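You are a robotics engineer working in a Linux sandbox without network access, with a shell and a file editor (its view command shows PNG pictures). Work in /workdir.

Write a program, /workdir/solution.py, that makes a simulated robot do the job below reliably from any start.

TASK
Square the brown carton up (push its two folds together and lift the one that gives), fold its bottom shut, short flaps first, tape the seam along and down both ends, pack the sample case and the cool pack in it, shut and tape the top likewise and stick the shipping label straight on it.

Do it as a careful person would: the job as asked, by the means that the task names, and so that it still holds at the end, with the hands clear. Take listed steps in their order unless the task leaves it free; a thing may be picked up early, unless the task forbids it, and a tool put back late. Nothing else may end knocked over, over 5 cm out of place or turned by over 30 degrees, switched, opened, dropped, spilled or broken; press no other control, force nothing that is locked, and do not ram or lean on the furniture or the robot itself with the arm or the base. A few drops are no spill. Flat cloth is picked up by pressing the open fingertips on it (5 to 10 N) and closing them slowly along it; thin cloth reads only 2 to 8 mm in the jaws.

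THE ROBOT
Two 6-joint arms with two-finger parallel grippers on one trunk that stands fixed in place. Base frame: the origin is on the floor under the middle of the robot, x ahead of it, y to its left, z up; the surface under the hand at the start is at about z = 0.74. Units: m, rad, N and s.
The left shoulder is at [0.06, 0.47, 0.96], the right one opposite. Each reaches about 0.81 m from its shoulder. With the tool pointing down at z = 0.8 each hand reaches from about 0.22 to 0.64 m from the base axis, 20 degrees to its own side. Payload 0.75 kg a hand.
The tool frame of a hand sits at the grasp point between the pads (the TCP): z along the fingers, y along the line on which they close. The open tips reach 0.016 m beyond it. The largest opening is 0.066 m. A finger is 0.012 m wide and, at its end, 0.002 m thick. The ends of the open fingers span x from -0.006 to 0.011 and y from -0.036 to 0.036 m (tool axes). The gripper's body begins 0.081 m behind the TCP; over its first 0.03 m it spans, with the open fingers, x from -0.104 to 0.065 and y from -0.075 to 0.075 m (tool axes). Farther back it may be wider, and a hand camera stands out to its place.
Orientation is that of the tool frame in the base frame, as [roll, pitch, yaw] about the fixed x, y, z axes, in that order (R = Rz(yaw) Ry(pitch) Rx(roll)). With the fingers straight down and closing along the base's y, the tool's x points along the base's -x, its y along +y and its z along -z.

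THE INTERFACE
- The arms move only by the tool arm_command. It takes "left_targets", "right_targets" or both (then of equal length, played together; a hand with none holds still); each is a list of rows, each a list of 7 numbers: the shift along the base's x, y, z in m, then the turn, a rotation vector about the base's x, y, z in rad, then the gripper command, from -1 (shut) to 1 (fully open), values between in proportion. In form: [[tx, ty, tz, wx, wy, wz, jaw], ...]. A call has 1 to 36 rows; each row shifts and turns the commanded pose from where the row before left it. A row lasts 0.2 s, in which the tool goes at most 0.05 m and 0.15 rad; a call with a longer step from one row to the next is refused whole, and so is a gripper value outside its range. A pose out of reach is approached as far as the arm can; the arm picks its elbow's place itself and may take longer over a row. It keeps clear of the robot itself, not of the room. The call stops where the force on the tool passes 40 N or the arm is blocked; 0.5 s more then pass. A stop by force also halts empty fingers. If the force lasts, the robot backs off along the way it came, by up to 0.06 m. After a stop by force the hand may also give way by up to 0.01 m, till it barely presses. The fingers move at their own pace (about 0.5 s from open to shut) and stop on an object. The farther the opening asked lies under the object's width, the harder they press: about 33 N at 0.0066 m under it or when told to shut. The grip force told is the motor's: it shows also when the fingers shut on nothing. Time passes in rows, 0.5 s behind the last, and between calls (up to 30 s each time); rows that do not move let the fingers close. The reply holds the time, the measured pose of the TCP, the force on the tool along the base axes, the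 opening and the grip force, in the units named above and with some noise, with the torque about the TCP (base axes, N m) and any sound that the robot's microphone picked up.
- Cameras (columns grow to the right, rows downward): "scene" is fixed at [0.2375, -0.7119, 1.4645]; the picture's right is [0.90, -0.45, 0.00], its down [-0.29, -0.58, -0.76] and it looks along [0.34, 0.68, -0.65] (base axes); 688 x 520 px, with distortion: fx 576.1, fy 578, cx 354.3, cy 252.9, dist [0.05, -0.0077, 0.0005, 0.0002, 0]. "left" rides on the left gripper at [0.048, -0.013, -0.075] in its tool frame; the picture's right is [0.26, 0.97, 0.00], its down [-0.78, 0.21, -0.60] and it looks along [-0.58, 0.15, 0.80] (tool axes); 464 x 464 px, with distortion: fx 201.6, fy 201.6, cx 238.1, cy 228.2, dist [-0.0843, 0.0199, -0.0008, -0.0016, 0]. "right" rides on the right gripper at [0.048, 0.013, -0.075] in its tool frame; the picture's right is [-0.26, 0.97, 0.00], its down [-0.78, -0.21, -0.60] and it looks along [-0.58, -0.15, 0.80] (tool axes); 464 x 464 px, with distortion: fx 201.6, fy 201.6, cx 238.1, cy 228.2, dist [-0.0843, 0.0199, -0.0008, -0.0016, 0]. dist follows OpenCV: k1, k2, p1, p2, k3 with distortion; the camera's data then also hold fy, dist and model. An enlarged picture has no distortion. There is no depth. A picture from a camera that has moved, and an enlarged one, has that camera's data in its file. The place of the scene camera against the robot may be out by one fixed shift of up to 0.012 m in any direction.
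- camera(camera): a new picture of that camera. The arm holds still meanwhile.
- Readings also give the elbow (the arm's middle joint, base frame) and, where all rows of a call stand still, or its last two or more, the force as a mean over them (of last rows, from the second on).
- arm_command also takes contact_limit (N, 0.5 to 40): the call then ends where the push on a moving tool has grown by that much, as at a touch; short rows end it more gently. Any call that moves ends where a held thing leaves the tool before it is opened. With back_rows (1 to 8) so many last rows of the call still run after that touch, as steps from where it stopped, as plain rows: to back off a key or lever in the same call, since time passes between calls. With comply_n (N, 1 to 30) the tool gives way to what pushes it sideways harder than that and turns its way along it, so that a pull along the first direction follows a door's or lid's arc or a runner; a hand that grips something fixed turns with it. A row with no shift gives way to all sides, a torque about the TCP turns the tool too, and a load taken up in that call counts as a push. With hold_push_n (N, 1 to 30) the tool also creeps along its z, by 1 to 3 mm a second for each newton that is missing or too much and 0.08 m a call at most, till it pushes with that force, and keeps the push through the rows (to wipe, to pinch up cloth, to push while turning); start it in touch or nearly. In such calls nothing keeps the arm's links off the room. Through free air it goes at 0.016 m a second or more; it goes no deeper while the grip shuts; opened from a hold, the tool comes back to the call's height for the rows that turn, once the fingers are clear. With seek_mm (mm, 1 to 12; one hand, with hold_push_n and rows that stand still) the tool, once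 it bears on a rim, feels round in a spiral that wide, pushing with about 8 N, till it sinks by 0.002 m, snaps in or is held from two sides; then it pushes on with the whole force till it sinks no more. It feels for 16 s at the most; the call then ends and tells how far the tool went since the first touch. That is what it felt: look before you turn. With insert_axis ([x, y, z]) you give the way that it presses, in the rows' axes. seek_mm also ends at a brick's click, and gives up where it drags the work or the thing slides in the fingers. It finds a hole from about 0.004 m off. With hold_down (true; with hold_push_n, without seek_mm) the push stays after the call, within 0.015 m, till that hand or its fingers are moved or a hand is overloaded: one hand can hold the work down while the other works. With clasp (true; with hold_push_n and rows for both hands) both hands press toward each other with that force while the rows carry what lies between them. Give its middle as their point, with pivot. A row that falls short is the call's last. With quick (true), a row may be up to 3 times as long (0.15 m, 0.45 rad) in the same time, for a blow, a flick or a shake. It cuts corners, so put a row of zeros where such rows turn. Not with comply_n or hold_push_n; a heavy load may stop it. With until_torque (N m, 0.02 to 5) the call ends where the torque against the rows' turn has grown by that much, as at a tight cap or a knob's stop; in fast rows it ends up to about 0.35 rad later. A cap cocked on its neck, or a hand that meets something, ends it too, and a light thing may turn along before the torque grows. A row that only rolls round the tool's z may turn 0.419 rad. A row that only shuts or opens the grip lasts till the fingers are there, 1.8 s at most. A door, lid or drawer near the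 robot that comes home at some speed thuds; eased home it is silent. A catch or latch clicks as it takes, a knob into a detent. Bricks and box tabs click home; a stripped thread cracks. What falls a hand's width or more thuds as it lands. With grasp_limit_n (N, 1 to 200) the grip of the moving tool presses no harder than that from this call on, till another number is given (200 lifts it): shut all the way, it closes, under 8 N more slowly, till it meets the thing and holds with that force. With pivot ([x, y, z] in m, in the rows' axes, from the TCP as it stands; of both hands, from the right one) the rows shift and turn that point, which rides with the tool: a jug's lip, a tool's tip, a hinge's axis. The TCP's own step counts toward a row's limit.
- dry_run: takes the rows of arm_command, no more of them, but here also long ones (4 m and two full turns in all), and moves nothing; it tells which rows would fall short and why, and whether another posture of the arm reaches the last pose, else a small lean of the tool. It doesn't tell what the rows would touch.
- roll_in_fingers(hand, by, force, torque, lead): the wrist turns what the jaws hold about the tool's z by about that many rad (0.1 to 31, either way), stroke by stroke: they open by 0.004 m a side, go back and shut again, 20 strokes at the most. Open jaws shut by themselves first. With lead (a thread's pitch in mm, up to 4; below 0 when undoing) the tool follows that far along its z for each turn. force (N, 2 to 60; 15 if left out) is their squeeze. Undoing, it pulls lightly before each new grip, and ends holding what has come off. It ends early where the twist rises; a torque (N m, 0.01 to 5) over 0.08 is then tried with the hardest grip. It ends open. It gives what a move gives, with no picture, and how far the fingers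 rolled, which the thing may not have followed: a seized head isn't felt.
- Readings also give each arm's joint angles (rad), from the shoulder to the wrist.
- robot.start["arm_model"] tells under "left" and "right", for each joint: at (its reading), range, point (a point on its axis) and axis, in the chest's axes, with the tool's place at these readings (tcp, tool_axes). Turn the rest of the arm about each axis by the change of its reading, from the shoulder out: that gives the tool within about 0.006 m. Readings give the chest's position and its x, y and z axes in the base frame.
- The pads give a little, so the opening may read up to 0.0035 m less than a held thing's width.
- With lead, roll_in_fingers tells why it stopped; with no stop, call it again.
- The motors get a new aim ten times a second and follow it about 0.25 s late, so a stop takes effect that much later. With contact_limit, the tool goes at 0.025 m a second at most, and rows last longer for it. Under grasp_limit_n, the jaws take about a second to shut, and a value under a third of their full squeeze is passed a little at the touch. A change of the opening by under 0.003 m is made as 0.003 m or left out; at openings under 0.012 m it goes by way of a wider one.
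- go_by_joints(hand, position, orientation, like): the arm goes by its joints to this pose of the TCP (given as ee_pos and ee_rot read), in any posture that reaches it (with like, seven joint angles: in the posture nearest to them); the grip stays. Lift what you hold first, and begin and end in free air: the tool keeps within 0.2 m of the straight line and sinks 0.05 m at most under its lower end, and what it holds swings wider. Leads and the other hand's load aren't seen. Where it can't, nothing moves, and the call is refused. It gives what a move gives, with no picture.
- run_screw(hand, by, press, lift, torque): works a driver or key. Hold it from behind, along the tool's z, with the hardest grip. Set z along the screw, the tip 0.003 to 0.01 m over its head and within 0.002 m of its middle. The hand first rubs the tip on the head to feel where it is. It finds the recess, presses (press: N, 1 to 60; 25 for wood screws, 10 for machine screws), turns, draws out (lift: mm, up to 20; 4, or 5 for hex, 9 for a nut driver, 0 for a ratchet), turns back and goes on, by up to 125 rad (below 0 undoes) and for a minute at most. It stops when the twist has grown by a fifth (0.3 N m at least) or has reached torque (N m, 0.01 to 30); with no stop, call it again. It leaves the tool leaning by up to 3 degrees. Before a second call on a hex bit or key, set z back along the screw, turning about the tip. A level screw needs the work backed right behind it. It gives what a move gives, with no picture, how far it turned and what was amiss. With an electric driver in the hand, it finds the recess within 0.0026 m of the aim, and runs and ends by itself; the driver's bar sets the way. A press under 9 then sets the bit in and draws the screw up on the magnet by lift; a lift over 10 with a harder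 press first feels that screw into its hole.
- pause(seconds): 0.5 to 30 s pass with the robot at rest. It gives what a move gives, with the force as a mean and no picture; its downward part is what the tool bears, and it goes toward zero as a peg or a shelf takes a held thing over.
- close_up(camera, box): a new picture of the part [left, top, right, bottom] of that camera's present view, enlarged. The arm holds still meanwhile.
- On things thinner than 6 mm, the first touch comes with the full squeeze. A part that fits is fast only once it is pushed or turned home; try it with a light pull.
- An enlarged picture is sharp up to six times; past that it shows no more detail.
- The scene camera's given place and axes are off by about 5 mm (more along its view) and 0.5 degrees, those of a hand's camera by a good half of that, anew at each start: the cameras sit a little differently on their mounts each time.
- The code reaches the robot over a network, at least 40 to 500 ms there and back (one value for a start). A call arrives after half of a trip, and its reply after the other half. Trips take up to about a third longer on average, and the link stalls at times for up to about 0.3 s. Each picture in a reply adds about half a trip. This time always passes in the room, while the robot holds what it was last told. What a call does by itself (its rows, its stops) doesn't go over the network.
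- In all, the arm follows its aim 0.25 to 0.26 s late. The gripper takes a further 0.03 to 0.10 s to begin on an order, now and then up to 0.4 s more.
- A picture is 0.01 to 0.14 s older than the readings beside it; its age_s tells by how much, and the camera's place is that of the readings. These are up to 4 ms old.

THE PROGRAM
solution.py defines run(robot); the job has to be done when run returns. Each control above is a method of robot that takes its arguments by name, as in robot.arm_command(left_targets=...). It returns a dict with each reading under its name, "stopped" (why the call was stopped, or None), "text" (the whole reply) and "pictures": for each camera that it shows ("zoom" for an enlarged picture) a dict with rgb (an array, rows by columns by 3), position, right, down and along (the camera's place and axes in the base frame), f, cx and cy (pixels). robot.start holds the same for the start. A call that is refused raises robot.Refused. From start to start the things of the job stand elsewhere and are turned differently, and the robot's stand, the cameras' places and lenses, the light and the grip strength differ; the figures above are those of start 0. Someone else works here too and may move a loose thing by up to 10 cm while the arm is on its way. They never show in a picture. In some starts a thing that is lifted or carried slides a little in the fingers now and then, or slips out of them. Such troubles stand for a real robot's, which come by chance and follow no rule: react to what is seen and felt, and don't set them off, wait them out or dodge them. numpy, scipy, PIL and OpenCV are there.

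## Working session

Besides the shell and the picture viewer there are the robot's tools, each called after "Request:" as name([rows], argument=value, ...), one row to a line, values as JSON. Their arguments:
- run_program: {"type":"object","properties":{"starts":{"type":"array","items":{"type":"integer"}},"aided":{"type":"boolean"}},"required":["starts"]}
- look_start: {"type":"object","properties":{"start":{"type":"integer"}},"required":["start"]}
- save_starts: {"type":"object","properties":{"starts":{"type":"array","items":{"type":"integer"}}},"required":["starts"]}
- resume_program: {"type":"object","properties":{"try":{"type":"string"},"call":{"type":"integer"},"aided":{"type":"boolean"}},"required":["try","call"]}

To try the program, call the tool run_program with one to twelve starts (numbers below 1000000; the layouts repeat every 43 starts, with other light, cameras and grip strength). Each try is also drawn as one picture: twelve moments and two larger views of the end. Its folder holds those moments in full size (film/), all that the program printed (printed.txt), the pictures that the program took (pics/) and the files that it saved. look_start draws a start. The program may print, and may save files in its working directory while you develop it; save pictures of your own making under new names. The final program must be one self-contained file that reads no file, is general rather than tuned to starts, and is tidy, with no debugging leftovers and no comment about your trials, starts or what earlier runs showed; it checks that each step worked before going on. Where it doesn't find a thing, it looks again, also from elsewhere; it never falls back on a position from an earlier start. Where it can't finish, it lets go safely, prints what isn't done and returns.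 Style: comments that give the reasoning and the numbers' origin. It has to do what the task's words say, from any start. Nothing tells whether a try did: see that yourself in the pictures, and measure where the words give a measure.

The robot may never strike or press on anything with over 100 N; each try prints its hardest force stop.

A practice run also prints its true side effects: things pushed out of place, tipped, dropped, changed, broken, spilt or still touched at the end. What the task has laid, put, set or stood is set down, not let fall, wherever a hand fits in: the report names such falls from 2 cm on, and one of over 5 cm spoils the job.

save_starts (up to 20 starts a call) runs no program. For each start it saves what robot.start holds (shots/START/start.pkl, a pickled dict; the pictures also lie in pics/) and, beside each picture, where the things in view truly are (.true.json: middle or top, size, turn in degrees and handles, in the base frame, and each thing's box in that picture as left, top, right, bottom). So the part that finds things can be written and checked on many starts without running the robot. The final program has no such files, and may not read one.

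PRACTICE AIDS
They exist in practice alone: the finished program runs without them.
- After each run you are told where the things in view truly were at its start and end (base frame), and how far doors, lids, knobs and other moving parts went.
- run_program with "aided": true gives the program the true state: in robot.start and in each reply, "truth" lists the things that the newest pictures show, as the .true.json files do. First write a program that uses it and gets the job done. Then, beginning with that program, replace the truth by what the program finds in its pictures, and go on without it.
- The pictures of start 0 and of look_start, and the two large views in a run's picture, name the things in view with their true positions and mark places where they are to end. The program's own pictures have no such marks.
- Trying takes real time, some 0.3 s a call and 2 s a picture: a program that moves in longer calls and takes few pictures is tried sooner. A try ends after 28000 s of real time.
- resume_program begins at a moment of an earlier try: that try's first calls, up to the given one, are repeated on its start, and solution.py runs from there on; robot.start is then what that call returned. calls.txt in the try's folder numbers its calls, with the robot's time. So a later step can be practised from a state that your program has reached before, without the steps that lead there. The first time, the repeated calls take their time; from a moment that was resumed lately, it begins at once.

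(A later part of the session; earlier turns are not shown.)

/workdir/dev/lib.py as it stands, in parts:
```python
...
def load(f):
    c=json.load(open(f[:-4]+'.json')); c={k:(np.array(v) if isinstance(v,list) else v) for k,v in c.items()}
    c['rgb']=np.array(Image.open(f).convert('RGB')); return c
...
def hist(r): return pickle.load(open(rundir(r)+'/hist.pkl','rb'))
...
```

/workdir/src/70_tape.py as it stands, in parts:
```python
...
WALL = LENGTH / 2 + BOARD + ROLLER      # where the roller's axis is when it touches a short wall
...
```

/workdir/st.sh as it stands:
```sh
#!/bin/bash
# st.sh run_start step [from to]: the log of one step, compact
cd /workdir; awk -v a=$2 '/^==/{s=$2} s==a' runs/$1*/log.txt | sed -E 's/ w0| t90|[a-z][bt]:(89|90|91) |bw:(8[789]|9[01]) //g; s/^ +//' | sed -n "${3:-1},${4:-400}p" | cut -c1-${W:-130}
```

Request:
run_program(starts=[1077,1079,1085,1088,1089,1096,1109,1104], aided=true)

```text
start 1077: the program ran to its end; ended at 1485 s after 885 calls; force stops 0; side effects: none; picture: runs/085_start1077/film.png
truly, at the start (base frame, m): sample case middle [0.458, 0.246, 0.771], turned -9.0 degrees; brown carton inside top [0.422, -0.078, 0.816], turned -90.0 degrees; cool pack middle [0.441, 0.144, 0.761], turned -9.0 degrees; shipping label middle [0.636, 0.14, 0.815], turned -90.0 degrees; brown carton left bottom flap middle [0.383, -0.045, 0.748], turned to 0.0 degrees (shut 90.0, open 0.0); brown carton front bottom flap middle [0.379, -0.078, 0.742], turned to 0.0 degrees (shut 90.0, open 0.0); brown carton left wall middle [0.467, -0.045, 0.748], turned to 2.0 degrees (shut 90.0, open 0.0); brown carton back bottom flap middle [0.38, -0.223, 0.751], turned to 0.0 degrees (shut 90.0, open 0.0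); brown carton back wall middle [0.467, -0.223, 0.751], turned to 178.0 degrees (shut 90.0, open 0.0); brown carton left top flap middle [0.551, -0.045, 0.748], turned to 0.0 degrees (shut 90.0, open 0.0); brown carton front top flap middle [0.555, -0.078, 0.742], turned to 0.0 degrees (shut 90.0, open 0.0); cold goods tray middle [0.45, 0.195, 0.748], turned -9.0 degrees; brown carton back top flap middle [0.555, -0.223, 0.751], turned to 0.0 degrees (shut 90.0, open 0.0); label feeder middle [0.662, 0.14, 0.777], turned -90.0 degrees
truly, at the end (base frame, m): brown carton middle [0.397, -0.226, 0.792], turned 176.0 degrees; sample case middle [0.371, -0.178, 0.774], turned 177.0 degrees; brown carton inside top [0.402, -0.152, 0.748], turned 176.0 degrees; shipping label middle [0.636, 0.14, 0.815], turned -90.0 degrees; brown carton front top flap middle [0.399, -0.19, 0.843], turned to 90.2 degrees (shut 90.0, open 0.0); brown carton right top flap middle [0.329, -0.146, 0.839], turned to 90.0 degrees (shut 90.0, open 0.0); brown carton back top flap middle [0.397, -0.115, 0.843], turned to 90.3 degrees (shut 90.0, open 0.0); brown carton left top flap middle [0.468, -0.158, 0.839], turned to 90.0 degrees (shut 90.0, open 0.0); brown carton right wall middle [0.292, -0.145, 0.792], turned to 87.4 degrees (shut 90.0, open 0.0); cold goods tray middle [0.45, 0.195, 0.748], turned -9.0 degrees; red tape gun middle [0.472, -0.441, 0.769], turned 22.0 degrees; brown carton front bottom flap middle [0.399, -0.19, 0.742], turned to 90.1 degrees (shut 90.0, open 0.0); brown carton right bottom flap middle [0.329, -0.146, 0.745], turned to 89.7 degrees (shut 90.0, open 0.0); brown carton back wall middle [0.4, -0.078, 0.792], turned to 92.6 degrees (shut 90.0, open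 0.0); brown carton left wall middle [0.505, -0.159, 0.792], turned to 87.4 degrees (shut 90.0, open 0.0); brown carton left bottom flap middle [0.468, -0.158, 0.745], turned to 89.7 degrees (shut 90.0, open 0.0)
truly, parts that move: brown carton left bottom flap turns from 90 (shut) to 0 (open) degrees: 0 at the start, 0 to 154.1 on the way, 89.7 at the end; brown carton front bottom flap turns from 90 (shut) to 0 (open) degrees: 0 at the start, -2.2 to 90.4 on the way, 90.1 at the end; brown carton left wall turns from 90 (shut) to 0 (open) degrees: 2 at the start, 2 to 133.9 on the way, 87.4 at the end; brown carton back bottom flap turns from 90 (shut) to 0 (open) degrees: 0 at the start, 0 to 90.4 on the way, 90.1 at the end; brown carton back wall turns from 90 (shut) to 0 (open) degrees: 178 at the start, 46.1 to 178 on the way, 92.6 at the end; brown carton left top flap turns from 90 (shut) to 0 (open) degrees: 0 at the start, 0 to 145.7 on the way, 90 at the end; brown carton front top flap turns from 90 (shut) to 0 (open) degrees: 0 at the start, -66.1 to 90.4 on the way, 90.2 at the end; brown carton back top flap turns from 90 (shut) to 0 (open) degrees: 0 at the start, -70 to 90.4 on the way, 90.3 at the end

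start 1079: the program ran to its end; ended at 1193 s after 782 calls; force stops 0; side effects: none; picture: runs/085_start1079/film.png
truly, at the start (base frame, m): sample case middle [0.501, 0.137, 0.771], turned -88.0 degrees; brown carton inside top [0.433, -0.146, 0.816], turned -106.0 degrees; cool pack middle [0.397, 0.132, 0.761], turned -88.0 degrees; shipping label middle [0.663, 0.128, 0.815], turned -112.0 degrees; brown carton back bottom flap middle [0.352, -0.274, 0.751], turned to 0.0 degrees (shut 90.0, open 0.0); brown carton front bottom flap middle [0.392, -0.135, 0.742], turned to 0.0 degrees (shut 90.0, open 0.0); brown carton back wall middle [0.437, -0.298, 0.751], turned to 178.0 degrees (shut 90.0, open 0.0); brown carton left bottom flap middle [0.405, -0.104, 0.748], turned to 0.0 degrees (shut 90.0, open 0.0); brown carton left wall middle [0.485, -0.127, 0.748], turned to 2.0 degrees (shut 90.0, open 0.0); cold goods tray middle [0.449, 0.135, 0.748], turned -88.0 degrees; brown carton back top flap middle [0.521, -0.322, 0.751], turned to 0.0 degrees (shut 90.0, open 0.0); brown carton front top flap middle [0.56, -0.182, 0.742], turned to 0.0 degrees (shut 90.0, open 0.0); brown carton left top flap middle [0.566, -0.15, 0.748], turned to 0.0 degrees (shut 90.0, open 0.0); red tape gun middle [0.535, -0.474, 0.769], turned -16.0 degrees
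truly, at the end (base frame, m): brown carton middle [0.39, -0.218, 0.792], turned 177.0 degrees; shipping label middle [0.39, -0.125, 0.845], turned -93.0 degrees; brown carton front top flap middle [0.392, -0.181, 0.843], turned to 90.2 degrees (shut 90.0, open 0.0); brown carton right top flap middle [0.321, -0.139, 0.839], turned to 90.0 degrees (shut 90.0, open 0.0); brown carton left top flap middle [0.461, -0.149, 0.839], turned to 90.0 degrees (shut 90.0, open 0.0); brown carton back top flap middle [0.39, -0.107, 0.843], turned to 90.3 degrees (shut 90.0, open 0.0); brown carton right wall middle [0.284, -0.139, 0.792], turned to 87.3 degrees (shut 90.0, open 0.0); cold goods tray middle [0.449, 0.135, 0.748], turned -88.0 degrees; brown carton back wall middle [0.392, -0.07, 0.792], turned to 92.7 degrees (shut 90.0, open 0.0); brown carton right bottom flap middle [0.321, -0.139, 0.745], turned to 89.7 degrees (shut 90.0, open 0.0); brown carton left wall middle [0.498, -0.149, 0.792], turned to 87.3 degrees (shut 90.0, open 0.0); red tape gun middle [0.521, -0.459, 0.769], turned -1.0 degrees; brown carton back bottom flap middle [0.39, -0.107, 0.742], turned to 90.0 degrees (shut 90.0, open 0.0)
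truly, parts that move: brown carton back bottom flap turns from 90 (shut) to 0 (open) degrees: 0 at the start, 0 to 90.4 on the way, 90 at the end; brown carton front bottom flap turns from 90 (shut) to 0 (open) degrees: 0 at the start, -1.9 to 90.4 on the way, 90 at the end; brown carton back wall turns from 90 (shut) to 0 (open) degrees: 178 at the start, 45.5 to 178 on the way, 92.7 at the end; brown carton left bottom flap turns from 90 (shut) to 0 (open) degrees: 0 at the start, 0 to 153.2 on the way, 89.7 at the end; brown carton left wall turns from 90 (shut) to 0 (open) degrees: 2 at the start, 2 to 134.5 on the way, 87.3 at the end; brown carton back top flap turns from 90 (shut) to 0 (open) degrees: 0 at the start, -82.1 to 90.3 on the way, 90.3 at the end; brown carton front top flap turns from 90 (shut) to 0 (open) degrees: 0 at the start, -66.8 to 90.4 on the way, 90.2 at the end; brown carton left top flap turns from 90 (shut) to 0 (open) degrees: 0 at the start, 0 to 144.9 on the way, 90 at the end

start 1085: the program ran to its end; ended at 1160 s after 718 calls; force stops 0; side effects: none; picture: runs/085_start1085/film.png
truly, at the start (base frame, m): sample case middle [0.405, 0.155, 0.771], turned 166.0 degrees; brown carton inside top [0.441, -0.046, 0.816], turned -125.0 degrees; cool pack middle [0.43, 0.256, 0.761], turned 166.0 degrees; shipping label middle [0.63, 0.167, 0.815], turned -107.0 degrees; brown carton back bottom flap middle [0.323, -0.141, 0.751], turned to 0.0 degrees (shut 90.0, open 0.0); cold goods tray middle [0.417, 0.206, 0.748], turned 166.0 degrees; brown carton back wall middle [0.395, -0.19, 0.751], turned to 178.0 degrees (shut 90.0, open 0.0); brown carton left bottom flap middle [0.427, 0.003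, 0.748], turned to 0.0 degrees (shut 90.0, open 0.0); brown carton front bottom flap middle [0.405, -0.021, 0.742], turned to 0.0 degrees (shut 90.0, open 0.0); brown carton back top flap middle [0.467, -0.24, 0.751], turned to 0.0 degrees (shut 90.0, open 0.0); brown carton left wall middle [0.496, -0.044, 0.748], turned to 2.0 degrees (shut 90.0, open 0.0); brown carton front top flap middle [0.549, -0.121, 0.742], turned to 0.0 degrees (shut 90.0, open 0.0); brown carton left top flap middle [0.565, -0.092, 0.748], turned to 0.0 degrees (shut 90.0, open 0.0); label feeder middle [0.655, 0.16, 0.777], turned -107.0 degrees
truly, at the end (base frame, m): brown carton middle [0.385, -0.223, 0.792], turned 177.0 degrees; shipping label middle [0.386, -0.128, 0.845], turned -95.0 degrees; brown carton front top flap middle [0.387, -0.186, 0.843], turned to 90.2 degrees (shut 90.0, open 0.0); brown carton right top flap middle [0.317, -0.143, 0.839], turned to 90.0 degrees (shut 90.0, open 0.0); cold goods tray middle [0.417, 0.206, 0.748], turned 166.0 degrees; brown carton left top flap middle [0.456, -0.154, 0.839], turned to 90.0 degrees (shut 90.0, open 0.0); brown carton back top flap middle [0.385, -0.111, 0.843], turned to 90.3 degrees (shut 90.0, open 0.0); brown carton right wall middle [0.28, -0.142, 0.792], turned to 87.3 degrees (shut 90.0, open 0.0); red tape gun middle [0.463, -0.468, 0.769], turned 1.0 degrees; brown carton back wall middle [0.388, -0.074, 0.792], turned to 92.7 degrees (shut 90.0, open 0.0); brown carton right bottom flap middle [0.317, -0.143, 0.745], turned to 89.7 degrees (shut 90.0, open 0.0); brown carton left wall middle [0.493, -0.155, 0.792], turned to 87.3 degrees (shut 90.0, open 0.0); label feeder middle [0.655, 0.16, 0.777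], turned -107.0 degrees
truly, parts that move: brown carton back bottom flap turns from 90 (shut) to 0 (open) degrees: 0 at the start, 0 to 90.4 on the way, 90 at the end; brown carton back wall turns from 90 (shut) to 0 (open) degrees: 178 at the start, 46.3 to 178 on the way, 92.7 at the end; brown carton left bottom flap turns from 90 (shut) to 0 (open) degrees: 0 at the start, 0 to 153.2 on the way, 89.7 at the end; brown carton front bottom flap turns from 90 (shut) to 0 (open) degrees: 0 at the start, -2.1 to 90.5 on the way, 90.1 at the end; brown carton back top flap turns from 90 (shut) to 0 (open) degrees: 0 at the start, -80.6 to 90.3 on the way, 90.3 at the end; brown carton left wall turns from 90 (shut) to 0 (open) degrees: 2 at the start, 2 to 133.7 on the way, 87.3 at the end; brown carton front top flap turns from 90 (shut) to 0 (open) degrees: 0 at the start, -67 to 90.4 on the way, 90.2 at the end; brown carton left top flap turns from 90 (shut) to 0 (open) degrees: 0 at the start, 0 to 145.5 on the way, 90 at the end

start 1088: the program ran to its end; ended at 1361 s after 834 calls; force stops 0; side effects: none; picture: runs/085_start1088/film.png
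truly, at the start (base frame, m): sample case middle [0.423, 0.128, 0.771], turned -176.0 degrees; brown carton inside top [0.426, -0.148, 0.816], turned -130.0 degrees; cool pack middle [0.415, 0.232, 0.761], turned -176.0 degrees; shipping label middle [0.601, 0.103, 0.815], turned -74.0 degrees; brown carton back bottom flap middle [0.299, -0.231, 0.751], turned to 0.0 degrees (shut 90.0, open 0.0); brown carton back wall middle [0.366, -0.288, 0.751], turned to 178.0 degrees (shut 90.0, open 0.0); cold goods tray middle [0.419, 0.18, 0.748], turned -176.0 degrees; brown carton front bottom flap middle [0.393, -0.121, 0.742], turned to 0.0 degrees (shut 90.0, open 0.0); brown carton left bottom flap middle [0.417, -0.098, 0.748], turned to 0.0 degrees (shut 90.0, open 0.0); brown carton left wall middle [0.481, -0.152, 0.748], turned to 2.0 degrees (shut 90.0, open 0.0); brown carton back top flap middle [0.433, -0.344, 0.751], turned to 0.0 degrees (shut 90.0, open 0.0); brown carton front top flap middle [0.527, -0.234, 0.742], turned to 0.0 degrees (shut 90.0, open 0.0); brown carton left top flap middle [0.545, -0.207, 0.748], turned to 0.0 degrees (shut 90.0, open 0.0); label feeder middle [0.626, 0.111, 0.777], turned -74.0 degrees; red tape gun middle [0.439, -0.53, 0.769], turned -22.0 degrees
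truly, at the end (base frame, m): brown carton middle [0.38, -0.213, 0.792], turned 176.0 degrees; shipping label middle [0.384, -0.114, 0.845], turned -93.0 degrees; brown carton front top flap middle [0.383, -0.176, 0.843], turned to 90.2 degrees (shut 90.0, open 0.0); brown carton right top flap middle [0.312, -0.132, 0.839], turned to 90.0 degrees (shut 90.0, open 0.0); cold goods tray middle [0.419, 0.18, 0.748], turned -176.0 degrees; brown carton left top flap middle [0.452, -0.145, 0.839], turned to 90.0 degrees (shut 90.0, open 0.0); brown carton back top flap middle [0.382, -0.101, 0.843], turned to 90.3 degrees (shut 90.0, open 0.0); brown carton right wall middle [0.275, -0.13, 0.792], turned to 87.3 degrees (shut 90.0, open 0.0); brown carton back wall middle [0.384, -0.064, 0.792], turned to 92.7 degrees (shut 90.0, open 0.0); red tape gun middle [0.429, -0.522, 0.769], turned -20.0 degrees; brown carton right bottom flap middle [0.312, -0.132, 0.745], turned to 89.7 degrees (shut 90.0, open 0.0); brown carton left wall middle [0.489, -0.146, 0.792], turned to 87.3 degrees (shut 90.0, open 0.0); label feeder middle [0.626, 0.111, 0.777], turned -73.0 degrees
truly, parts that move: brown carton back bottom flap turns from 90 (shut) to 0 (open) degrees: 0 at the start, 0 to 90.4 on the way, 90 at the end; brown carton back wall turns from 90 (shut) to 0 (open) degrees: 178 at the start, 45.2 to 178 on the way, 92.7 at the end; brown carton front bottom flap turns from 90 (shut) to 0 (open) degrees: 0 at the start, -2 to 90.4 on the way, 90 at the end; brown carton left bottom flap turns from 90 (shut) to 0 (open) degrees: 0 at the start, 0 to 149.7 on the way, 89.7 at the end; brown carton left wall turns from 90 (shut) to 0 (open) degrees: 2 at the start,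 2 to 134.8 on the way, 87.3 at the end; brown carton back top flap turns from 90 (shut) to 0 (open) degrees: 0 at the start, -76.1 to 90.4 on the way, 90.3 at the end; brown carton front top flap turns from 90 (shut) to 0 (open) degrees: 0 at the start, -70.2 to 90.4 on the way, 90.2 at the end; brown carton left top flap turns from 90 (shut) to 0 (open) degrees: 0 at the start, 0 to 147.2 on the way, 90 at the end

start 1089: the program ran to its end; ended at 1237 s after 776 calls; force stops 0; side effects: none; picture: runs/085_start1089/film.png
truly, at the start (base frame, m): brown carton middle [0.384, -0.048, 0.742], turned -53.0 degrees; sample case middle [0.418, 0.208, 0.771], turned -90.0 degrees; brown carton inside top [0.348, -0.074, 0.816], turned -53.0 degrees; cool pack middle [0.314, 0.208, 0.761], turned -90.0 degrees; shipping label middle [0.541, 0.204, 0.815], turned -73.0 degrees; cold goods tray middle [0.366, 0.208, 0.748], turned -90.0 degrees; brown carton front bottom flap middle [0.313, -0.1, 0.742], turned to 0.0 degrees (shut 90.0, open 0.0); brown carton left bottom flap middle [0.297, -0.071, 0.748], turned to 0.0 degrees (shut 90.0, open 0.0); brown carton back bottom flap middle [0.4, -0.216, 0.751], turned to 0.0 degrees (shut 90.0, open 0.0); brown carton left wall middle [0.364, -0.022, 0.748], turned to 2.0 degrees (shut 90.0, open 0.0); brown carton back wall middle [0.47, -0.164, 0.751], turned to 178.0 degrees (shut 90.0, open 0.0); label feeder middle [0.566, 0.212, 0.777], turned -73.0 degrees; brown carton left top flap middle [0.431, 0.028, 0.748], turned to 0.0 degrees (shut 90.0, open 0.0); brown carton front top flap middle [0.454, 0.004, 0.742], turned to 0.0 degrees (shut 90.0, open 0.0); brown carton back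 top flap middle [0.54, -0.112, 0.751], turned to 0.0 degrees (shut 90.0, open 0.0); red tape gun middle [0.377, -0.392, 0.769], turned 0.0 degrees
truly, at the end (base frame, m): brown carton middle [0.386, -0.224, 0.792], turned 176.0 degrees; shipping label middle [0.385, -0.127, 0.845], turned -94.0 degrees; brown carton front top flap middle [0.388, -0.187, 0.843], turned to 90.1 degrees (shut 90.0, open 0.0); red tape gun middle [0.353, -0.39, 0.769], turned 19.0 degrees; brown carton right top flap middle [0.318, -0.143, 0.839], turned to 90.0 degrees (shut 90.0, open 0.0); cold goods tray middle [0.366, 0.208, 0.748], turned -90.0 degrees; brown carton left top flap middle [0.457, -0.155, 0.839], turned to 90.0 degrees (shut 90.0, open 0.0); brown carton back top flap middle [0.386, -0.112, 0.843], turned to 90.3 degrees (shut 90.0, open 0.0); brown carton right wall middle [0.281, -0.142, 0.792], turned to 87.4 degrees (shut 90.0, open 0.0); brown carton back wall middle [0.389, -0.075, 0.792], turned to 92.6 degrees (shut 90.0, open 0.0); brown carton right bottom flap middle [0.318, -0.143, 0.745], turned to 89.7 degrees (shut 90.0, open 0.0); brown carton left wall middle [0.494, -0.156, 0.792], turned to 87.4 degrees (shut 90.0, open 0.0); label feeder middle [0.566, 0.212, 0.777], turned -73.0 degrees
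truly, parts that move: brown carton front bottom flap turns from 90 (shut) to 0 (open) degrees: 0 at the start, -2.1 to 90.3 on the way, 90 at the end; brown carton left bottom flap turns from 90 (shut) to 0 (open) degrees: 0 at the start, 0 to 153.2 on the way, 89.7 at the end; brown carton back bottom flap turns from 90 (shut) to 0 (open) degrees: 0 at the start, -0.1 to 90.4 on the way, 90 at the end; brown carton left wall turns from 90 (shut) to 0 (open) degrees: 2 at the start, 2 to 135 on the way, 87.4 at the end; brown carton back wall turns from 90 (shut) to 0 (open) degrees: 178 at the start, 45 to 178 on the way, 92.6 at the end; brown carton left top flap turns from 90 (shut) to 0 (open) degrees: 0 at the start, 0 to 145.2 on the way, 90 at the end; brown carton front top flap turns from 90 (shut) to 0 (open) degrees: 0 at the start, -66.3 to 90.3 on the way, 90.1 at the end; brown carton back top flap turns from 90 (shut) to 0 (open) degrees: 0 at the start, -76.7 to 90.4 on the way, 90.3 at the end

start 1096: the program ran to its end; ended at 712 s after 435 calls; force stops 0; side effects: none; picture: runs/085_start1096/film.png
truly, at the start (base frame, m): brown carton middle [0.368, -0.186, 0.742], turned -82.0 degrees; sample case middle [0.37, 0.033, 0.771], turned -174.0 degrees; brown carton inside top [0.324, -0.192, 0.816], turned -82.0 degrees; cool pack middle [0.358, 0.137, 0.761], turned -174.0 degrees; shipping label middle [0.536, 0.033, 0.815], turned -81.0 degrees; cold goods tray middle [0.364, 0.085, 0.748], turned -174.0 degrees; brown carton back wall middle [0.388, -0.33, 0.751], turned to 178.0 degrees (shut 90.0, open 0.0); brown carton back top flap middle [0.475, -0.318, 0.751], turned to 0.0 degrees (shut 90.0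, open 0.0); brown carton back bottom flap middle [0.301, -0.342, 0.751], turned to 0.0 degrees (shut 90.0, open 0.0); brown carton left bottom flap middle [0.281, -0.165, 0.748], turned to 0.0 degrees (shut 90.0, open 0.0); brown carton left wall middle [0.364, -0.154, 0.748], turned to 2.0 degrees (shut 90.0, open 0.0); brown carton front top flap middle [0.455, -0.174, 0.742], turned to 0.0 degrees (shut 90.0, open 0.0); brown carton front bottom flap middle [0.282, -0.198, 0.742], turned to 0.0 degrees (shut 90.0, open 0.0); brown carton left top flap middle [0.447, -0.143, 0.748], turned to 0.0 degrees (shut 90.0, open 0.0); red tape gun middle [0.386, -0.575, 0.769], turned -2.0 degrees; label feeder middle [0.562, 0.037, 0.777], turned -81.0 degrees
truly, at the end (base frame, m): brown carton middle [0.386, -0.197, 0.864], turned -4.0 degrees; sample case middle [0.37, 0.034, 0.771], turned -173.0 degrees; brown carton inside top [0.391, -0.123, 0.909], turned -4.0 degrees; cool pack middle [0.358, 0.137, 0.761], turned -173.0 degrees; shipping label middle [0.536, 0.033, 0.815], turned -81.0 degrees; brown carton front bottom flap middle [0.388, -0.167, 0.937], turned to 53.2 degrees (shut 90.0, open 0.0); brown carton left bottom flap middle [0.324, -0.119, 0.909], turned to 92.9 degrees (shut 90.0, open 0.0); brown carton back bottom flap middle [0.4, -0.078, 0.937], turned to 52.3 degrees (shut 90.0, open 0.0); brown carton left wall middle [0.287, -0.115, 0.864], turned to 87.9 degrees (shut 90.0, open 0.0); brown carton back wall middle [0.402, -0.049, 0.864], turned to 92.1 degrees (shut 90.0, open 0.0); brown carton right bottom flap middle [0.464, -0.127, 0.909], turned to 93.3 degrees (shut 90.0, open 0.0); brown carton front top flap middle [0.386,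 -0.197, 0.776], turned to -0.4 degrees (shut 90.0, open 0.0); cold goods tray middle [0.364, 0.085, 0.748], turned -173.0 degrees; brown carton right wall middle [0.5, -0.131, 0.864], turned to 87.9 degrees (shut 90.0, open 0.0); red tape gun middle [0.348, -0.582, 0.769], turned 6.0 degrees; brown carton left top flap middle [0.288, -0.115, 0.78], turned to 1.3 degrees (shut 90.0, open 0.0)
truly, parts that move: brown carton back wall turns from 90 (shut) to 0 (open) degrees: 178 at the start, 45 to 178 on the way, 92.1 at the end; brown carton back top flap turns from 90 (shut) to 0 (open) degrees: 0 at the start, 0 to 2.3 on the way, 1.7 at the end; brown carton back bottom flap turns from 90 (shut) to 0 (open) degrees: 0 at the start, 0 to 90.4 on the way, 52.3 at the end; brown carton left bottom flap turns from 90 (shut) to 0 (open) degrees: 0 at the start, 0 to 153.3 on the way, 92.9 at the end; brown carton left wall turns from 90 (shut) to 0 (open) degrees: 2 at the start, 2 to 135 on the way, 87.9 at the end; brown carton front top flap turns from 90 (shut) to 0 (open) degrees: 0 at the start, -1.3 to 0.9 on the way, -0.4 at the end; brown carton front bottom flap turns from 90 (shut) to 0 (open) degrees: 0 at the start, -2 to 90.4 on the way, 53.2 at the end; brown carton left top flap turns from 90 (shut) to 0 (open) degrees: 0 at the start, 0 to 2.1 on the way, 1.3 at the end

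start 1109: the program ran to its end; ended at 1193 s after 791 calls; force stops 0; side effects: none; picture: runs/085_start1109/film.png
truly, at the start (base frame, m): brown carton middle [0.459, -0.137, 0.742], turned -82.0 degrees; sample case middle [0.384, 0.079, 0.771], turned -176.0 degrees; brown carton inside top [0.414, -0.143, 0.816], turned -82.0 degrees; cool pack middle [0.377, 0.183, 0.761], turned -176.0 degrees; shipping label middle [0.599, 0.085, 0.815], turned -84.0 degrees; cold goods tray middle [0.381, 0.131, 0.748], turned -176.0 degrees; brown carton left bottom flap middle [0.371, -0.115, 0.748], turned to 0.0 degrees (shut 90.0, open 0.0); brown carton front bottom flap middle [0.372, -0.148, 0.742], turned to 0.0 degrees (shut 90.0, open 0.0); brown carton back bottom flap middle [0.391, -0.292, 0.751], turned to 0.0 degrees (shut 90.0, open 0.0); brown carton left wall middle [0.454, -0.105, 0.748], turned to 2.0 degrees (shut 90.0, open 0.0); brown carton back wall middle [0.478, -0.281, 0.751], turned to 178.0 degrees (shut 90.0, open 0.0); label feeder middle [0.625, 0.087, 0.777], turned -84.0 degrees; brown carton left top flap middle [0.537, -0.094, 0.748], turned to 0.0 degrees (shut 90.0, open 0.0); brown carton front top flap middle [0.545, -0.125, 0.742], turned to 0.0 degrees (shut 90.0, open 0.0); brown carton back top flap middle [0.564, -0.269, 0.751], turned to 0.0 degrees (shut 90.0, open 0.0)
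truly, at the end (base frame, m): brown carton middle [0.381, -0.222, 0.792], turned 175.0 degrees; shipping label middle [0.386, -0.125, 0.845], turned -95.0 degrees; brown carton front top flap middle [0.384, -0.185, 0.843], turned to 90.2 degrees (shut 90.0, open 0.0); brown carton right top flap middle [0.315, -0.141, 0.839], turned to 89.9 degrees (shut 90.0, open 0.0); cold goods tray middle [0.381, 0.131, 0.748], turned -176.0 degrees; brown carton left top flap middle [0.454, -0.155, 0.839], turned to 89.9 degrees (shut 90.0, open 0.0); brown carton back top flap middle [0.384, -0.11, 0.843], turned to 90.2 degrees (shut 90.0, open 0.0); brown carton right wall middle [0.278, -0.139, 0.792], turned to 87.3 degrees (shut 90.0, open 0.0); red tape gun middle [0.466, -0.496, 0.769], turned -16.0 degrees; brown carton back wall middle [0.387, -0.074, 0.792], turned to 92.7 degrees (shut 90.0, open 0.0); brown carton right bottom flap middle [0.315, -0.141, 0.745], turned to 89.7 degrees (shut 90.0, open 0.0); brown carton left wall middle [0.491, -0.157, 0.792], turned to 87.3 degrees (shut 90.0, open 0.0); label feeder middle [0.625, 0.087, 0.777], turned -84.0 degrees
truly, parts that move: brown carton left bottom flap turns from 90 (shut) to 0 (open) degrees: 0 at the start, 0 to 152.7 on the way, 89.7 at the end; brown carton front bottom flap turns from 90 (shut) to 0 (open) degrees: 0 at the start, -2 to 90.4 on the way, 90 at the end; brown carton back bottom flap turns from 90 (shut) to 0 (open) degrees: 0 at the start, 0 to 90.4 on the way, 90 at the end; brown carton left wall turns from 90 (shut) to 0 (open) degrees: 2 at the start, 2 to 134.2 on the way, 87.3 at the end; brown carton back wall turns from 90 (shut) to 0 (open) degrees: 178 at the start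, 45.8 to 178 on the way, 92.7 at the end; brown carton left top flap turns from 90 (shut) to 0 (open) degrees: 0 at the start, 0 to 145.1 on the way, 89.9 at the end; brown carton front top flap turns from 90 (shut) to 0 (open) degrees: 0 at the start, -66.4 to 90.4 on the way, 90.2 at the end; brown carton back top flap turns from 90 (shut) to 0 (open) degrees: 0 at the start, -79.1 to 90.4 on the way, 90.2 at the end

start 1104: the program ran to its end; ended at 692 s after 442 calls; force stops 1, the hardest at 52 N; side effects: none; picture: runs/085_start1104/film.png
truly, at the start (base frame, m): sample case middle [0.472, 0.071, 0.771], turned -85.0 degrees; brown carton inside top [0.362, -0.186, 0.816], turned -101.0 degrees; cool pack middle [0.368, 0.062, 0.761], turned -85.0 degrees; shipping label middle [0.606, 0.064, 0.815], turned -69.0 degrees; brown carton back top flap middle [0.466, -0.353, 0.751], turned to 0.0 degrees (shut 90.0, open 0.0); brown carton back wall middle [0.38, -0.337, 0.751], turned to 178.0 degrees (shut 90.0, open 0.0); brown carton back bottom flap middle [0.294, -0.321, 0.751], turned to 0.0 degrees (shut 90.0, open 0.0); brown carton front top flap middle [0.492, -0.21, 0.742], turned to 0.0 degrees (shut 90.0, open 0.0); brown carton left top flap middle [0.494, -0.177, 0.748], turned to 0.0 degrees (shut 90.0, open 0.0); brown carton left wall middle [0.412, -0.162, 0.748], turned to 2.0 degrees (shut 90.0, open 0.0); brown carton front bottom flap middle [0.32, -0.178, 0.742], turned to 0.0 degrees (shut 90.0, open 0.0); red tape gun middle [0.445, -0.557, 0.769], turned 10.0 degrees; brown carton left bottom flap middle [0.33, -0.147, 0.748], turned to 0.0 degrees (shut 90.0, open 0.0); carton leaflet middle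 [0.793, -0.345, 0.873], turned -81.0 degrees
truly, at the end (base frame, m): brown carton middle [0.382, -0.21, 0.864], turned -3.0 degrees; sample case middle [0.472, 0.077, 0.771], turned -84.0 degrees; brown carton inside top [0.387, -0.136, 0.909], turned -3.0 degrees; cool pack middle [0.369, 0.066, 0.761], turned -84.0 degrees; shipping label middle [0.606, 0.064, 0.815], turned -69.0 degrees; brown carton front bottom flap middle [0.384, -0.174, 0.914], turned to 90.5 degrees (shut 90.0, open 0.0); brown carton left bottom flap middle [0.32, -0.134, 0.907], turned to 95.8 degrees (shut 90.0, open 0.0); brown carton left wall middle [0.283, -0.13, 0.864], turned to 87.3 degrees (shut 90.0, open 0.0); brown carton right bottom flap middle [0.46, -0.139, 0.909], turned to 92.1 degrees (shut 90.0, open 0.0); brown carton back bottom flap middle [0.395, -0.099, 0.914], turned to 90.4 degrees (shut 90.0, open 0.0); brown carton back wall middle [0.398, -0.063, 0.864], turned to 92.7 degrees (shut 90.0, open 0.0); brown carton front top flap middle [0.382, -0.21, 0.776], turned to 0.3 degrees (shut 90.0, open 0.0); cold goods tray middle [0.42, 0.072, 0.748], turned -84.0 degrees; brown carton right wall middle [0.497, -0.143, 0.864], turned to 87.3 degrees (shut 90.0, open 0.0); brown carton left top flap middle [0.284, -0.13, 0.78], turned to 0.4 degrees (shut 90.0, open 0.0); red tape gun middle [0.437, -0.55, 0.769], turned 9.0 degrees
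truly, parts that move: brown carton back top flap turns from 90 (shut) to 0 (open) degrees: 0 at the start, -0.7 to 2 on the way, 1.9 at the end; brown carton back wall turns from 90 (shut) to 0 (open) degrees: 178 at the start, 48.1 to 178 on the way, 92.7 at the end; brown carton back bottom flap turns from 90 (shut) to 0 (open) degrees: 0 at the start, -4.6 to 90.4 on the way, 90.4 at the end; brown carton front top flap turns from 90 (shut) to 0 (open) degrees: 0 at the start, -1.4 to 3 on the way, 0.3 at the end; brown carton left top flap turns from 90 (shut) to 0 (open) degrees: 0 at the start, -1.1 to 3.3 on the way, 0.4 at the end; brown carton left wall turns from 90 (shut) to 0 (open) degrees: 2 at the start, 2 to 131.9 on the way, 87.3 at the end; brown carton front bottom flap turns from 90 (shut) to 0 (open) degrees: 0 at the start, -2.4 to 90.5 on the way, 90.5 at the end; brown carton left bottom flap turns from 90 (shut) to 0 (open) degrees: 0 at the start, 0 to 158.4 on the way, 95.8 at the end
```

```bash
cd /workdir; cat > fail.sh <<'EOF'
#!/bin/bash
# fail.sh RUN : overview of mishaps
for r in runs/$1*; do echo "# ${r:5} $(grep -E '^== ' $r/log.txt | tail -1 | cut -c1-60)"; awk '/^==/{s=$2} /Could|CRASH|STOP|MOVED|thud|TROUBLE|JUMP/{print " ",s,$0}' $r/log.txt | uniq | cut -c1-${2:-130} | head -${3:-14}; done
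EOF
cat > tape.sh <<'EOF'
#!/bin/bash
for r in runs/$1*; do echo -n "${r:5} g$(python3 -c "
import pickle
H=pickle.load(open('$r/hist.pkl','rb')); print(round(max(x[3].get('right_gripper_force',0) for x in H)))") "; awk '/^== (5|13) /{on=1; printf " || "} /^== (7|15) /{on=0} on&&/ held /{match($0,/d\[[^]]*\] \[[^]]*\]/); s=substr($0,RSTART,RLENGTH); gsub(/[d\[\]]/,"",s); split(s,a," "); printf "%d/%d/%d ",a[1],a[5],a[6]} on&&/WALL/{printf "W%s,%s ",$3,$4} on&&/Could/{printf "X "}' $r/log.txt; echo; done | cut -c1-330
EOF
chmod +x fail.sh tape.sh; ./fail.sh 085; ./tape.sh 085
```

```text
# 085_start1077 == 13 tape the top (call 585, t 1020, real 1017)
  13 Could not tape the top: no tape is heard coming off the roll.
  13 Could not tape the top: the left hand has no room to get at the carton.
  13 TROUBLE 882 gave up [-0.6  -0.12  0.19  0.25  0.25  0.25]
# 085_start1079 == 17 ALL DONE (call 772, t 1172, real 1258)
  7   STOP 324 left hand out of reach, approached as far as the arm can: row 26 (row 26: joint 4 at its end (1 is at the shoulder)
  7 Could not tip the carton on its end: left hand out of reach, approached as far as the arm can: row 26 (row 26: joint 4 at its 
# 085_start1085 == 17 ALL DONE (call 708, t 1138, real 1222)
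# 085_start1088 == 17 ALL DONE (call 824, t 1337, real 1359)
  6 Could not lay the tape gun aside: the tape gun is not back in its place.
  14 Could not put the tape gun back: the tape gun is not back in its place.
# 085_start1089 == 17 ALL DONE (call 766, t 1216, real 1260)
  3   STOP 116 stopped in row 5 (right hand): the held thing left the tool; the commanded pose is now the measured one
  7   STOP 301 left hand out of reach, approached as far as the arm can: row 18 (row 18: joint 4 at its end (1 is at the shoulder)
  7 Could not tip the carton on its end: left hand out of reach, approached as far as the arm can: row 18 (row 18: joint 4 at its 
  10   STOP 401 stopped in row 7 (left hand): the held thing left the tool; the commanded pose is now the measured one
  10 Could not pack the cool pack: stopped in row 7 (left hand): the held thing left the tool; the commanded pose is now the measu
# 085_start1096 == 5 tape the bottom (call 200, t 348, real 351)
  5 Could not tape the bottom: the tape gun has slipped out of its plane.
  5   STOP 275 right hand out of reach, approached as far as the arm can: row 18 (row 18: the arm can't take that pose from this p
  5 Could not tape the bottom: the tape gun has slipped out of its plane.
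  5   STOP 388 stopped in row 2 (right hand): the held thing left the tool; the commanded pose is now the measured one
  5 Could not tape the bottom: stopped in row 2 (right hand): the held thing left the tool; the commanded pose is now the measured
  5   MOVED tape gun [-31 91]
  5   JUMP tape gun [-33 90]
  5 TROUBLE 432 gave up [0.09 0.25 0.25 0.25 0.25 0.25]
# 085_start1104 == 5 tape the bottom (call 226, t 358, real 390)
  3   STOP 151 right hand out of reach, approached as far as the arm can: row 1 (row 1: the arm can't take that pose from this pos
  5   STOP 299 right hand out of reach, approached as far as the arm can: row 15 (row 15: joint 4 at its end (1 is at the shoulder
  5   STOP 300 right hand out of reach, approached as far as the arm can: row 1 (row 1: joint 4 at its end (1 is at the shoulder);
  5 Could not tape the bottom: right hand out of reach, approached as far as the arm can: row 1 (row 1: joint 4 at its end (1 is a
  5 Could not tape the bottom: the tape gun is not in the right hand.
  5   MOVED tape gun [52 100]
  5   JUMP tape gun [52 103]
  5 Could not tape the bottom: the tape gun has slipped out of its plane.
  5   STOP 424 stopped in row 1 (right hand): the force on the tool passed its limit at 52 N (the readings are from after the stop
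  5 Could not tape the bottom: stopped in row 1 (right hand): the force on the tool passed its limit at 52 N (the readings are fro
  5   JUMP tape gun [-47 -98]
  5 TROUBLE 439 gave up [0.25 0.25 0.25 0.25 0.25 0.25]
# 085_start1109 == 17 ALL DONE (call 781, t 1172, real 1257)
085_start1077 g34  || -6/1/0 -1/0/0 W5.1,tw12 -5/2/-1 0/0/1 W5.7,tw-15 -9/15/3  || -6/1/0 -6/3/0 W5.1,tw14 -4/2/-1 0/0/0 X -5/6/7 -6/3/1 0/0/0 W5.0,tw12 -4/2/-1 0/0/1 X -5/9/4 -9/13/1 X -1/3/0 -8/-1/1 X 0/0/0 
085_start1079 g34  || -6/1/1 0/0/0 W5.0,tw12 -6/4/-2 2/1/1 W5.0,tw-10 -7/14/5  || -6/2/1 0/0/0 W5.0,tw12 -4/2/-2 0/0/1 W5.1,tw-14 -5/9/7 
085_start1085 g34  || -7/2/0 0/0/0 W5.0,tw9 -3/1/-1 0/0/1 W5.2,tw-14 -7/11/7  || -8/0/1 0/0/0 W5.0,tw10 -10/5/-2 -6/1/2 W4.9,tw-14 -4/4/9 
085_start1088 g25  || -5/2/0 -1/0/0 W4.9,tw18 -5/6/-1 0/0/1 W5.4,tw-20 -7/5/14 X -6/3/0 -7/18/1  || -5/3/0 -2/3/0 W4.9,tw18 -8/6/-2 3/1/2 W5.0,tw-21 -7/3/14 X -5/3/0 -4/6/0 
085_start1089 g33  || -5/2/0 -2/5/0 W5.0,tw15 -7/2/-2 2/0/1 W5.5,tw-18 -9/8/6  || -11/2/0 0/0/0 W5.2,tw14 -6/3/-1 0/0/1 W5.5,tw-15 -6/7/8 
085_start1096 g21  || -16/21/1 -1/0/0 W4.0,tw28 -8/10/-1 X 2/-15/-6 -16/24/1 2/1/0 X 1/-22/-10 -16/28/2 X 0/0/0 0/0/0 0/0/0 X -17/24/2 1/1/0 
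085_start1104 g24  || -7/2/0 -3/9/0 W5.0,tw21 -9/5/-2 X -4/9/3 X -10/19/1 2/0/0 W4.9,tw18 -2/11/-5 X 1/-22/5 X 
085_start1109 g30  || -11/10/2 0/1/0 W4.9,tw10 -3/2/-3 0/0/1 W5.1,tw-16 3/1/2  || -11/10/1 1/0/0 W5.0,tw9 -3/3/-2 -1/0/1 W5.3,tw-15 5/1/2 
```

```bash
cd /workdir; for r in 084_start1096 085_start1096 084_start1109 085_start1109; do ./st.sh $r 5 | grep -B6 -m1 " held " | cut -c1-120; ./st.sh $r 5 | grep -m1 approach; done
```

```text
[295] mv |r[341 -588 763] e[2 1 2] F[2 -1 2] w50 C[380 -208 864] y-5 bb:53 fb:51 lb:96 
[296] mv |r[341 -588 763] e[2 1 2] F[2 -1 3] w50 C[380 -208 864] y-5 bb:53 fb:51 lb:96 
[297] mv |r[339 -588 760] e[0 1 -1] F[1 0 1] w50 C[380 -208 864] y-5 bb:53 fb:51 lb:96 
[298] mv |r[340 -588 761] e[0 1 0] F[-1 1 4] w22 C[380 -208 864] y-5 bb:53 fb:51 lb:96 
[299] mv est[177 -508 -156] s48 true[177 -499 -159] s46 T0.15 w22 
[300] mv est[179 -509 -116] s48 true[177 -496 -121] s46 T0.26 w22 
[301] held 0.84/82 d[-1 0 0] [0 5 1] est[176 -494 -124] s46 true[177 -493 -121] s46 T0.26 w22
approach {'r': (-15, 16)}
[213] mv |r[337 -591 762] e[-2 -1 1] F[1 -1 2] w50 C[389 -208 864] y-3 bb:53 fb:53 lb:93 lt:1 rb:93 
[214] mv |r[337 -591 761] e[-2 -1 0] F[-3 1 2] w50 C[389 -208 864] y-3 bb:53 fb:53 lb:93 lt:1 rb:93 
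[215] mv |r[338 -589 760] e[-1 1 -1] F[-5 1 2] w50 C[389 -208 864] y-3 bb:53 fb:53 lb:93 lt:1 rb:93 
[216] mv |r[340 -588 760] e[1 2 -1] F[-3 1 4] w22 C[389 -208 864] y-3 bb:53 fb:53 lb:93 lt:1 rb:93 
[217] mv est[154 -517 -153] s45 true[160 -507 -160] s44 T0.05 w22 
[218] mv est[151 -517 -117] s44 true[159 -448 -142] s40 T0.25 w22 
[219] held 0.69/75 d[-16 1 6] [2 21 1] est[166 -452 -149] s41 true[159 -448 -142] s40 T0.25 w22
approach {'r': (-30, 25)}
[257] mv |r[424 -505 772] e[0 0 1] F[2 0 2] w50 C[385 -213 864] y-3 bb:53 fb:53 lb:92 
[258] mv |r[423 -505 761] e[-1 0 0] F[1 0 1] w50 C[385 -213 864] y-3 bb:53 fb:53 lb:92 
[259] mv |r[423 -505 761] e[-1 0 0] F[1 0 2] w50 C[385 -213 864] y-3 bb:53 fb:53 lb:92 
[260] mv |r[423 -505 761] e[-1 0 0] F[2 -1 8] w22 C[385 -213 864] y-3 bb:53 fb:53 lb:92 
[261] mv est[215 -484 -153] s47 true[212 -479 -157] s46 T0.08 w22 
[262] mv est[215 -483 -111] s47 true[212 -476 -117] s46 T0.22 w22 
[263] held 0.93/89 d[-6 0 0] [1 3 0] est[218 -476 -119] s46 true[212 -476 -117] s46 T0.22 w22
approach {'r': (0, 25)}
[250] mv |r[422 -502 760] e[-3 0 -1] F[-1 0 4] w50 C[383 -211 864] y-3 bb:53 fb:53 lb:92 
[251] mv |r[427 -503 761] e[3 0 0] F[-4 0 1] w50 C[383 -211 864] y-3 bb:53 fb:53 lb:92 
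[252] mv |r[424 -503 760] e[-1 0 -1] F[3 0 -1] w50 C[383 -211 864] y-3 bb:53 fb:53 lb:92 
[253] mv |r[424 -502 760] e[-1 1 -1] F[0 -1 0] w22 C[383 -211 864] y-3 bb:53 fb:53 lb:92 
[254] mv est[213 -486 -151] s48 true[212 -487 -158] s47 T-0.04 w22 
[255] mv est[210 -487 -115] s47 true[207 -461 -134] s43 T0.27 w20 
[256] held 0.90/91 d[-11 0 -2] [1 10 2] est[214 -463 -135] s43 true[207 -461 -134] s43 T0.27 w20
approach {'r': (0, 18)}
```

```bash
cd /workdir; grep -rhoE "GUN_GRASP ?= ?[^#]*" dev runs/*/solution.py 2>/dev/null | sort | uniq -c | head; ls runs/085_start1096; ls dev | tr '\n' ' '
```

```text
      8 GUN_GRASP = Pose(V(-0.042, -0.017, -0.008), GUN_PLANE @ ry(rad(9)), SHUT)
     34 GUN_GRASP = Pose(V(-0.042, -0.017, -0.008), lean(0, 0, -1), SHUT)
calls.txt
film
film.png
hist.pkl
log.txt
looks.pkl
pics
printed.txt
solution.py
states.pkl
base.py bot.py c1.py c2.py cal.pkl cmd.py cur.py debug.py debug_old.py dry.py e1.py e10.py e11.py e12.py e13.py e14.py e15.py e16.py e17.py e18.py e19.py e2.py e20.py e21.py e22.py e23.py e24.py e25.py e26.py e27.py e28.py e29.py e3.py e30.py e31.py e32.py e33.py e34.py e35.py e36.py e37.py e38.py e4.py e40.py e41.py e42.py e5.py e6.py e7.py e8.py e9.py ed.py edges.pkl f1.py far.py fit1.py fit2.py fit3.py fit4.py h.py known.pkl known.py lay.py lib.py off.py p1.py p2.py pitch.py pp.py reach.py s0.py s1.py s2.py s3.py s4.py s5.py sat.py t1.py t10.py t11.py t2.py t3.py t4.py t5.py t6.py t7.py t8.py t9.py v1.py v2.py v3.py v4.py v5.py v6.py v7.py v8.py vis.py w.py 
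```

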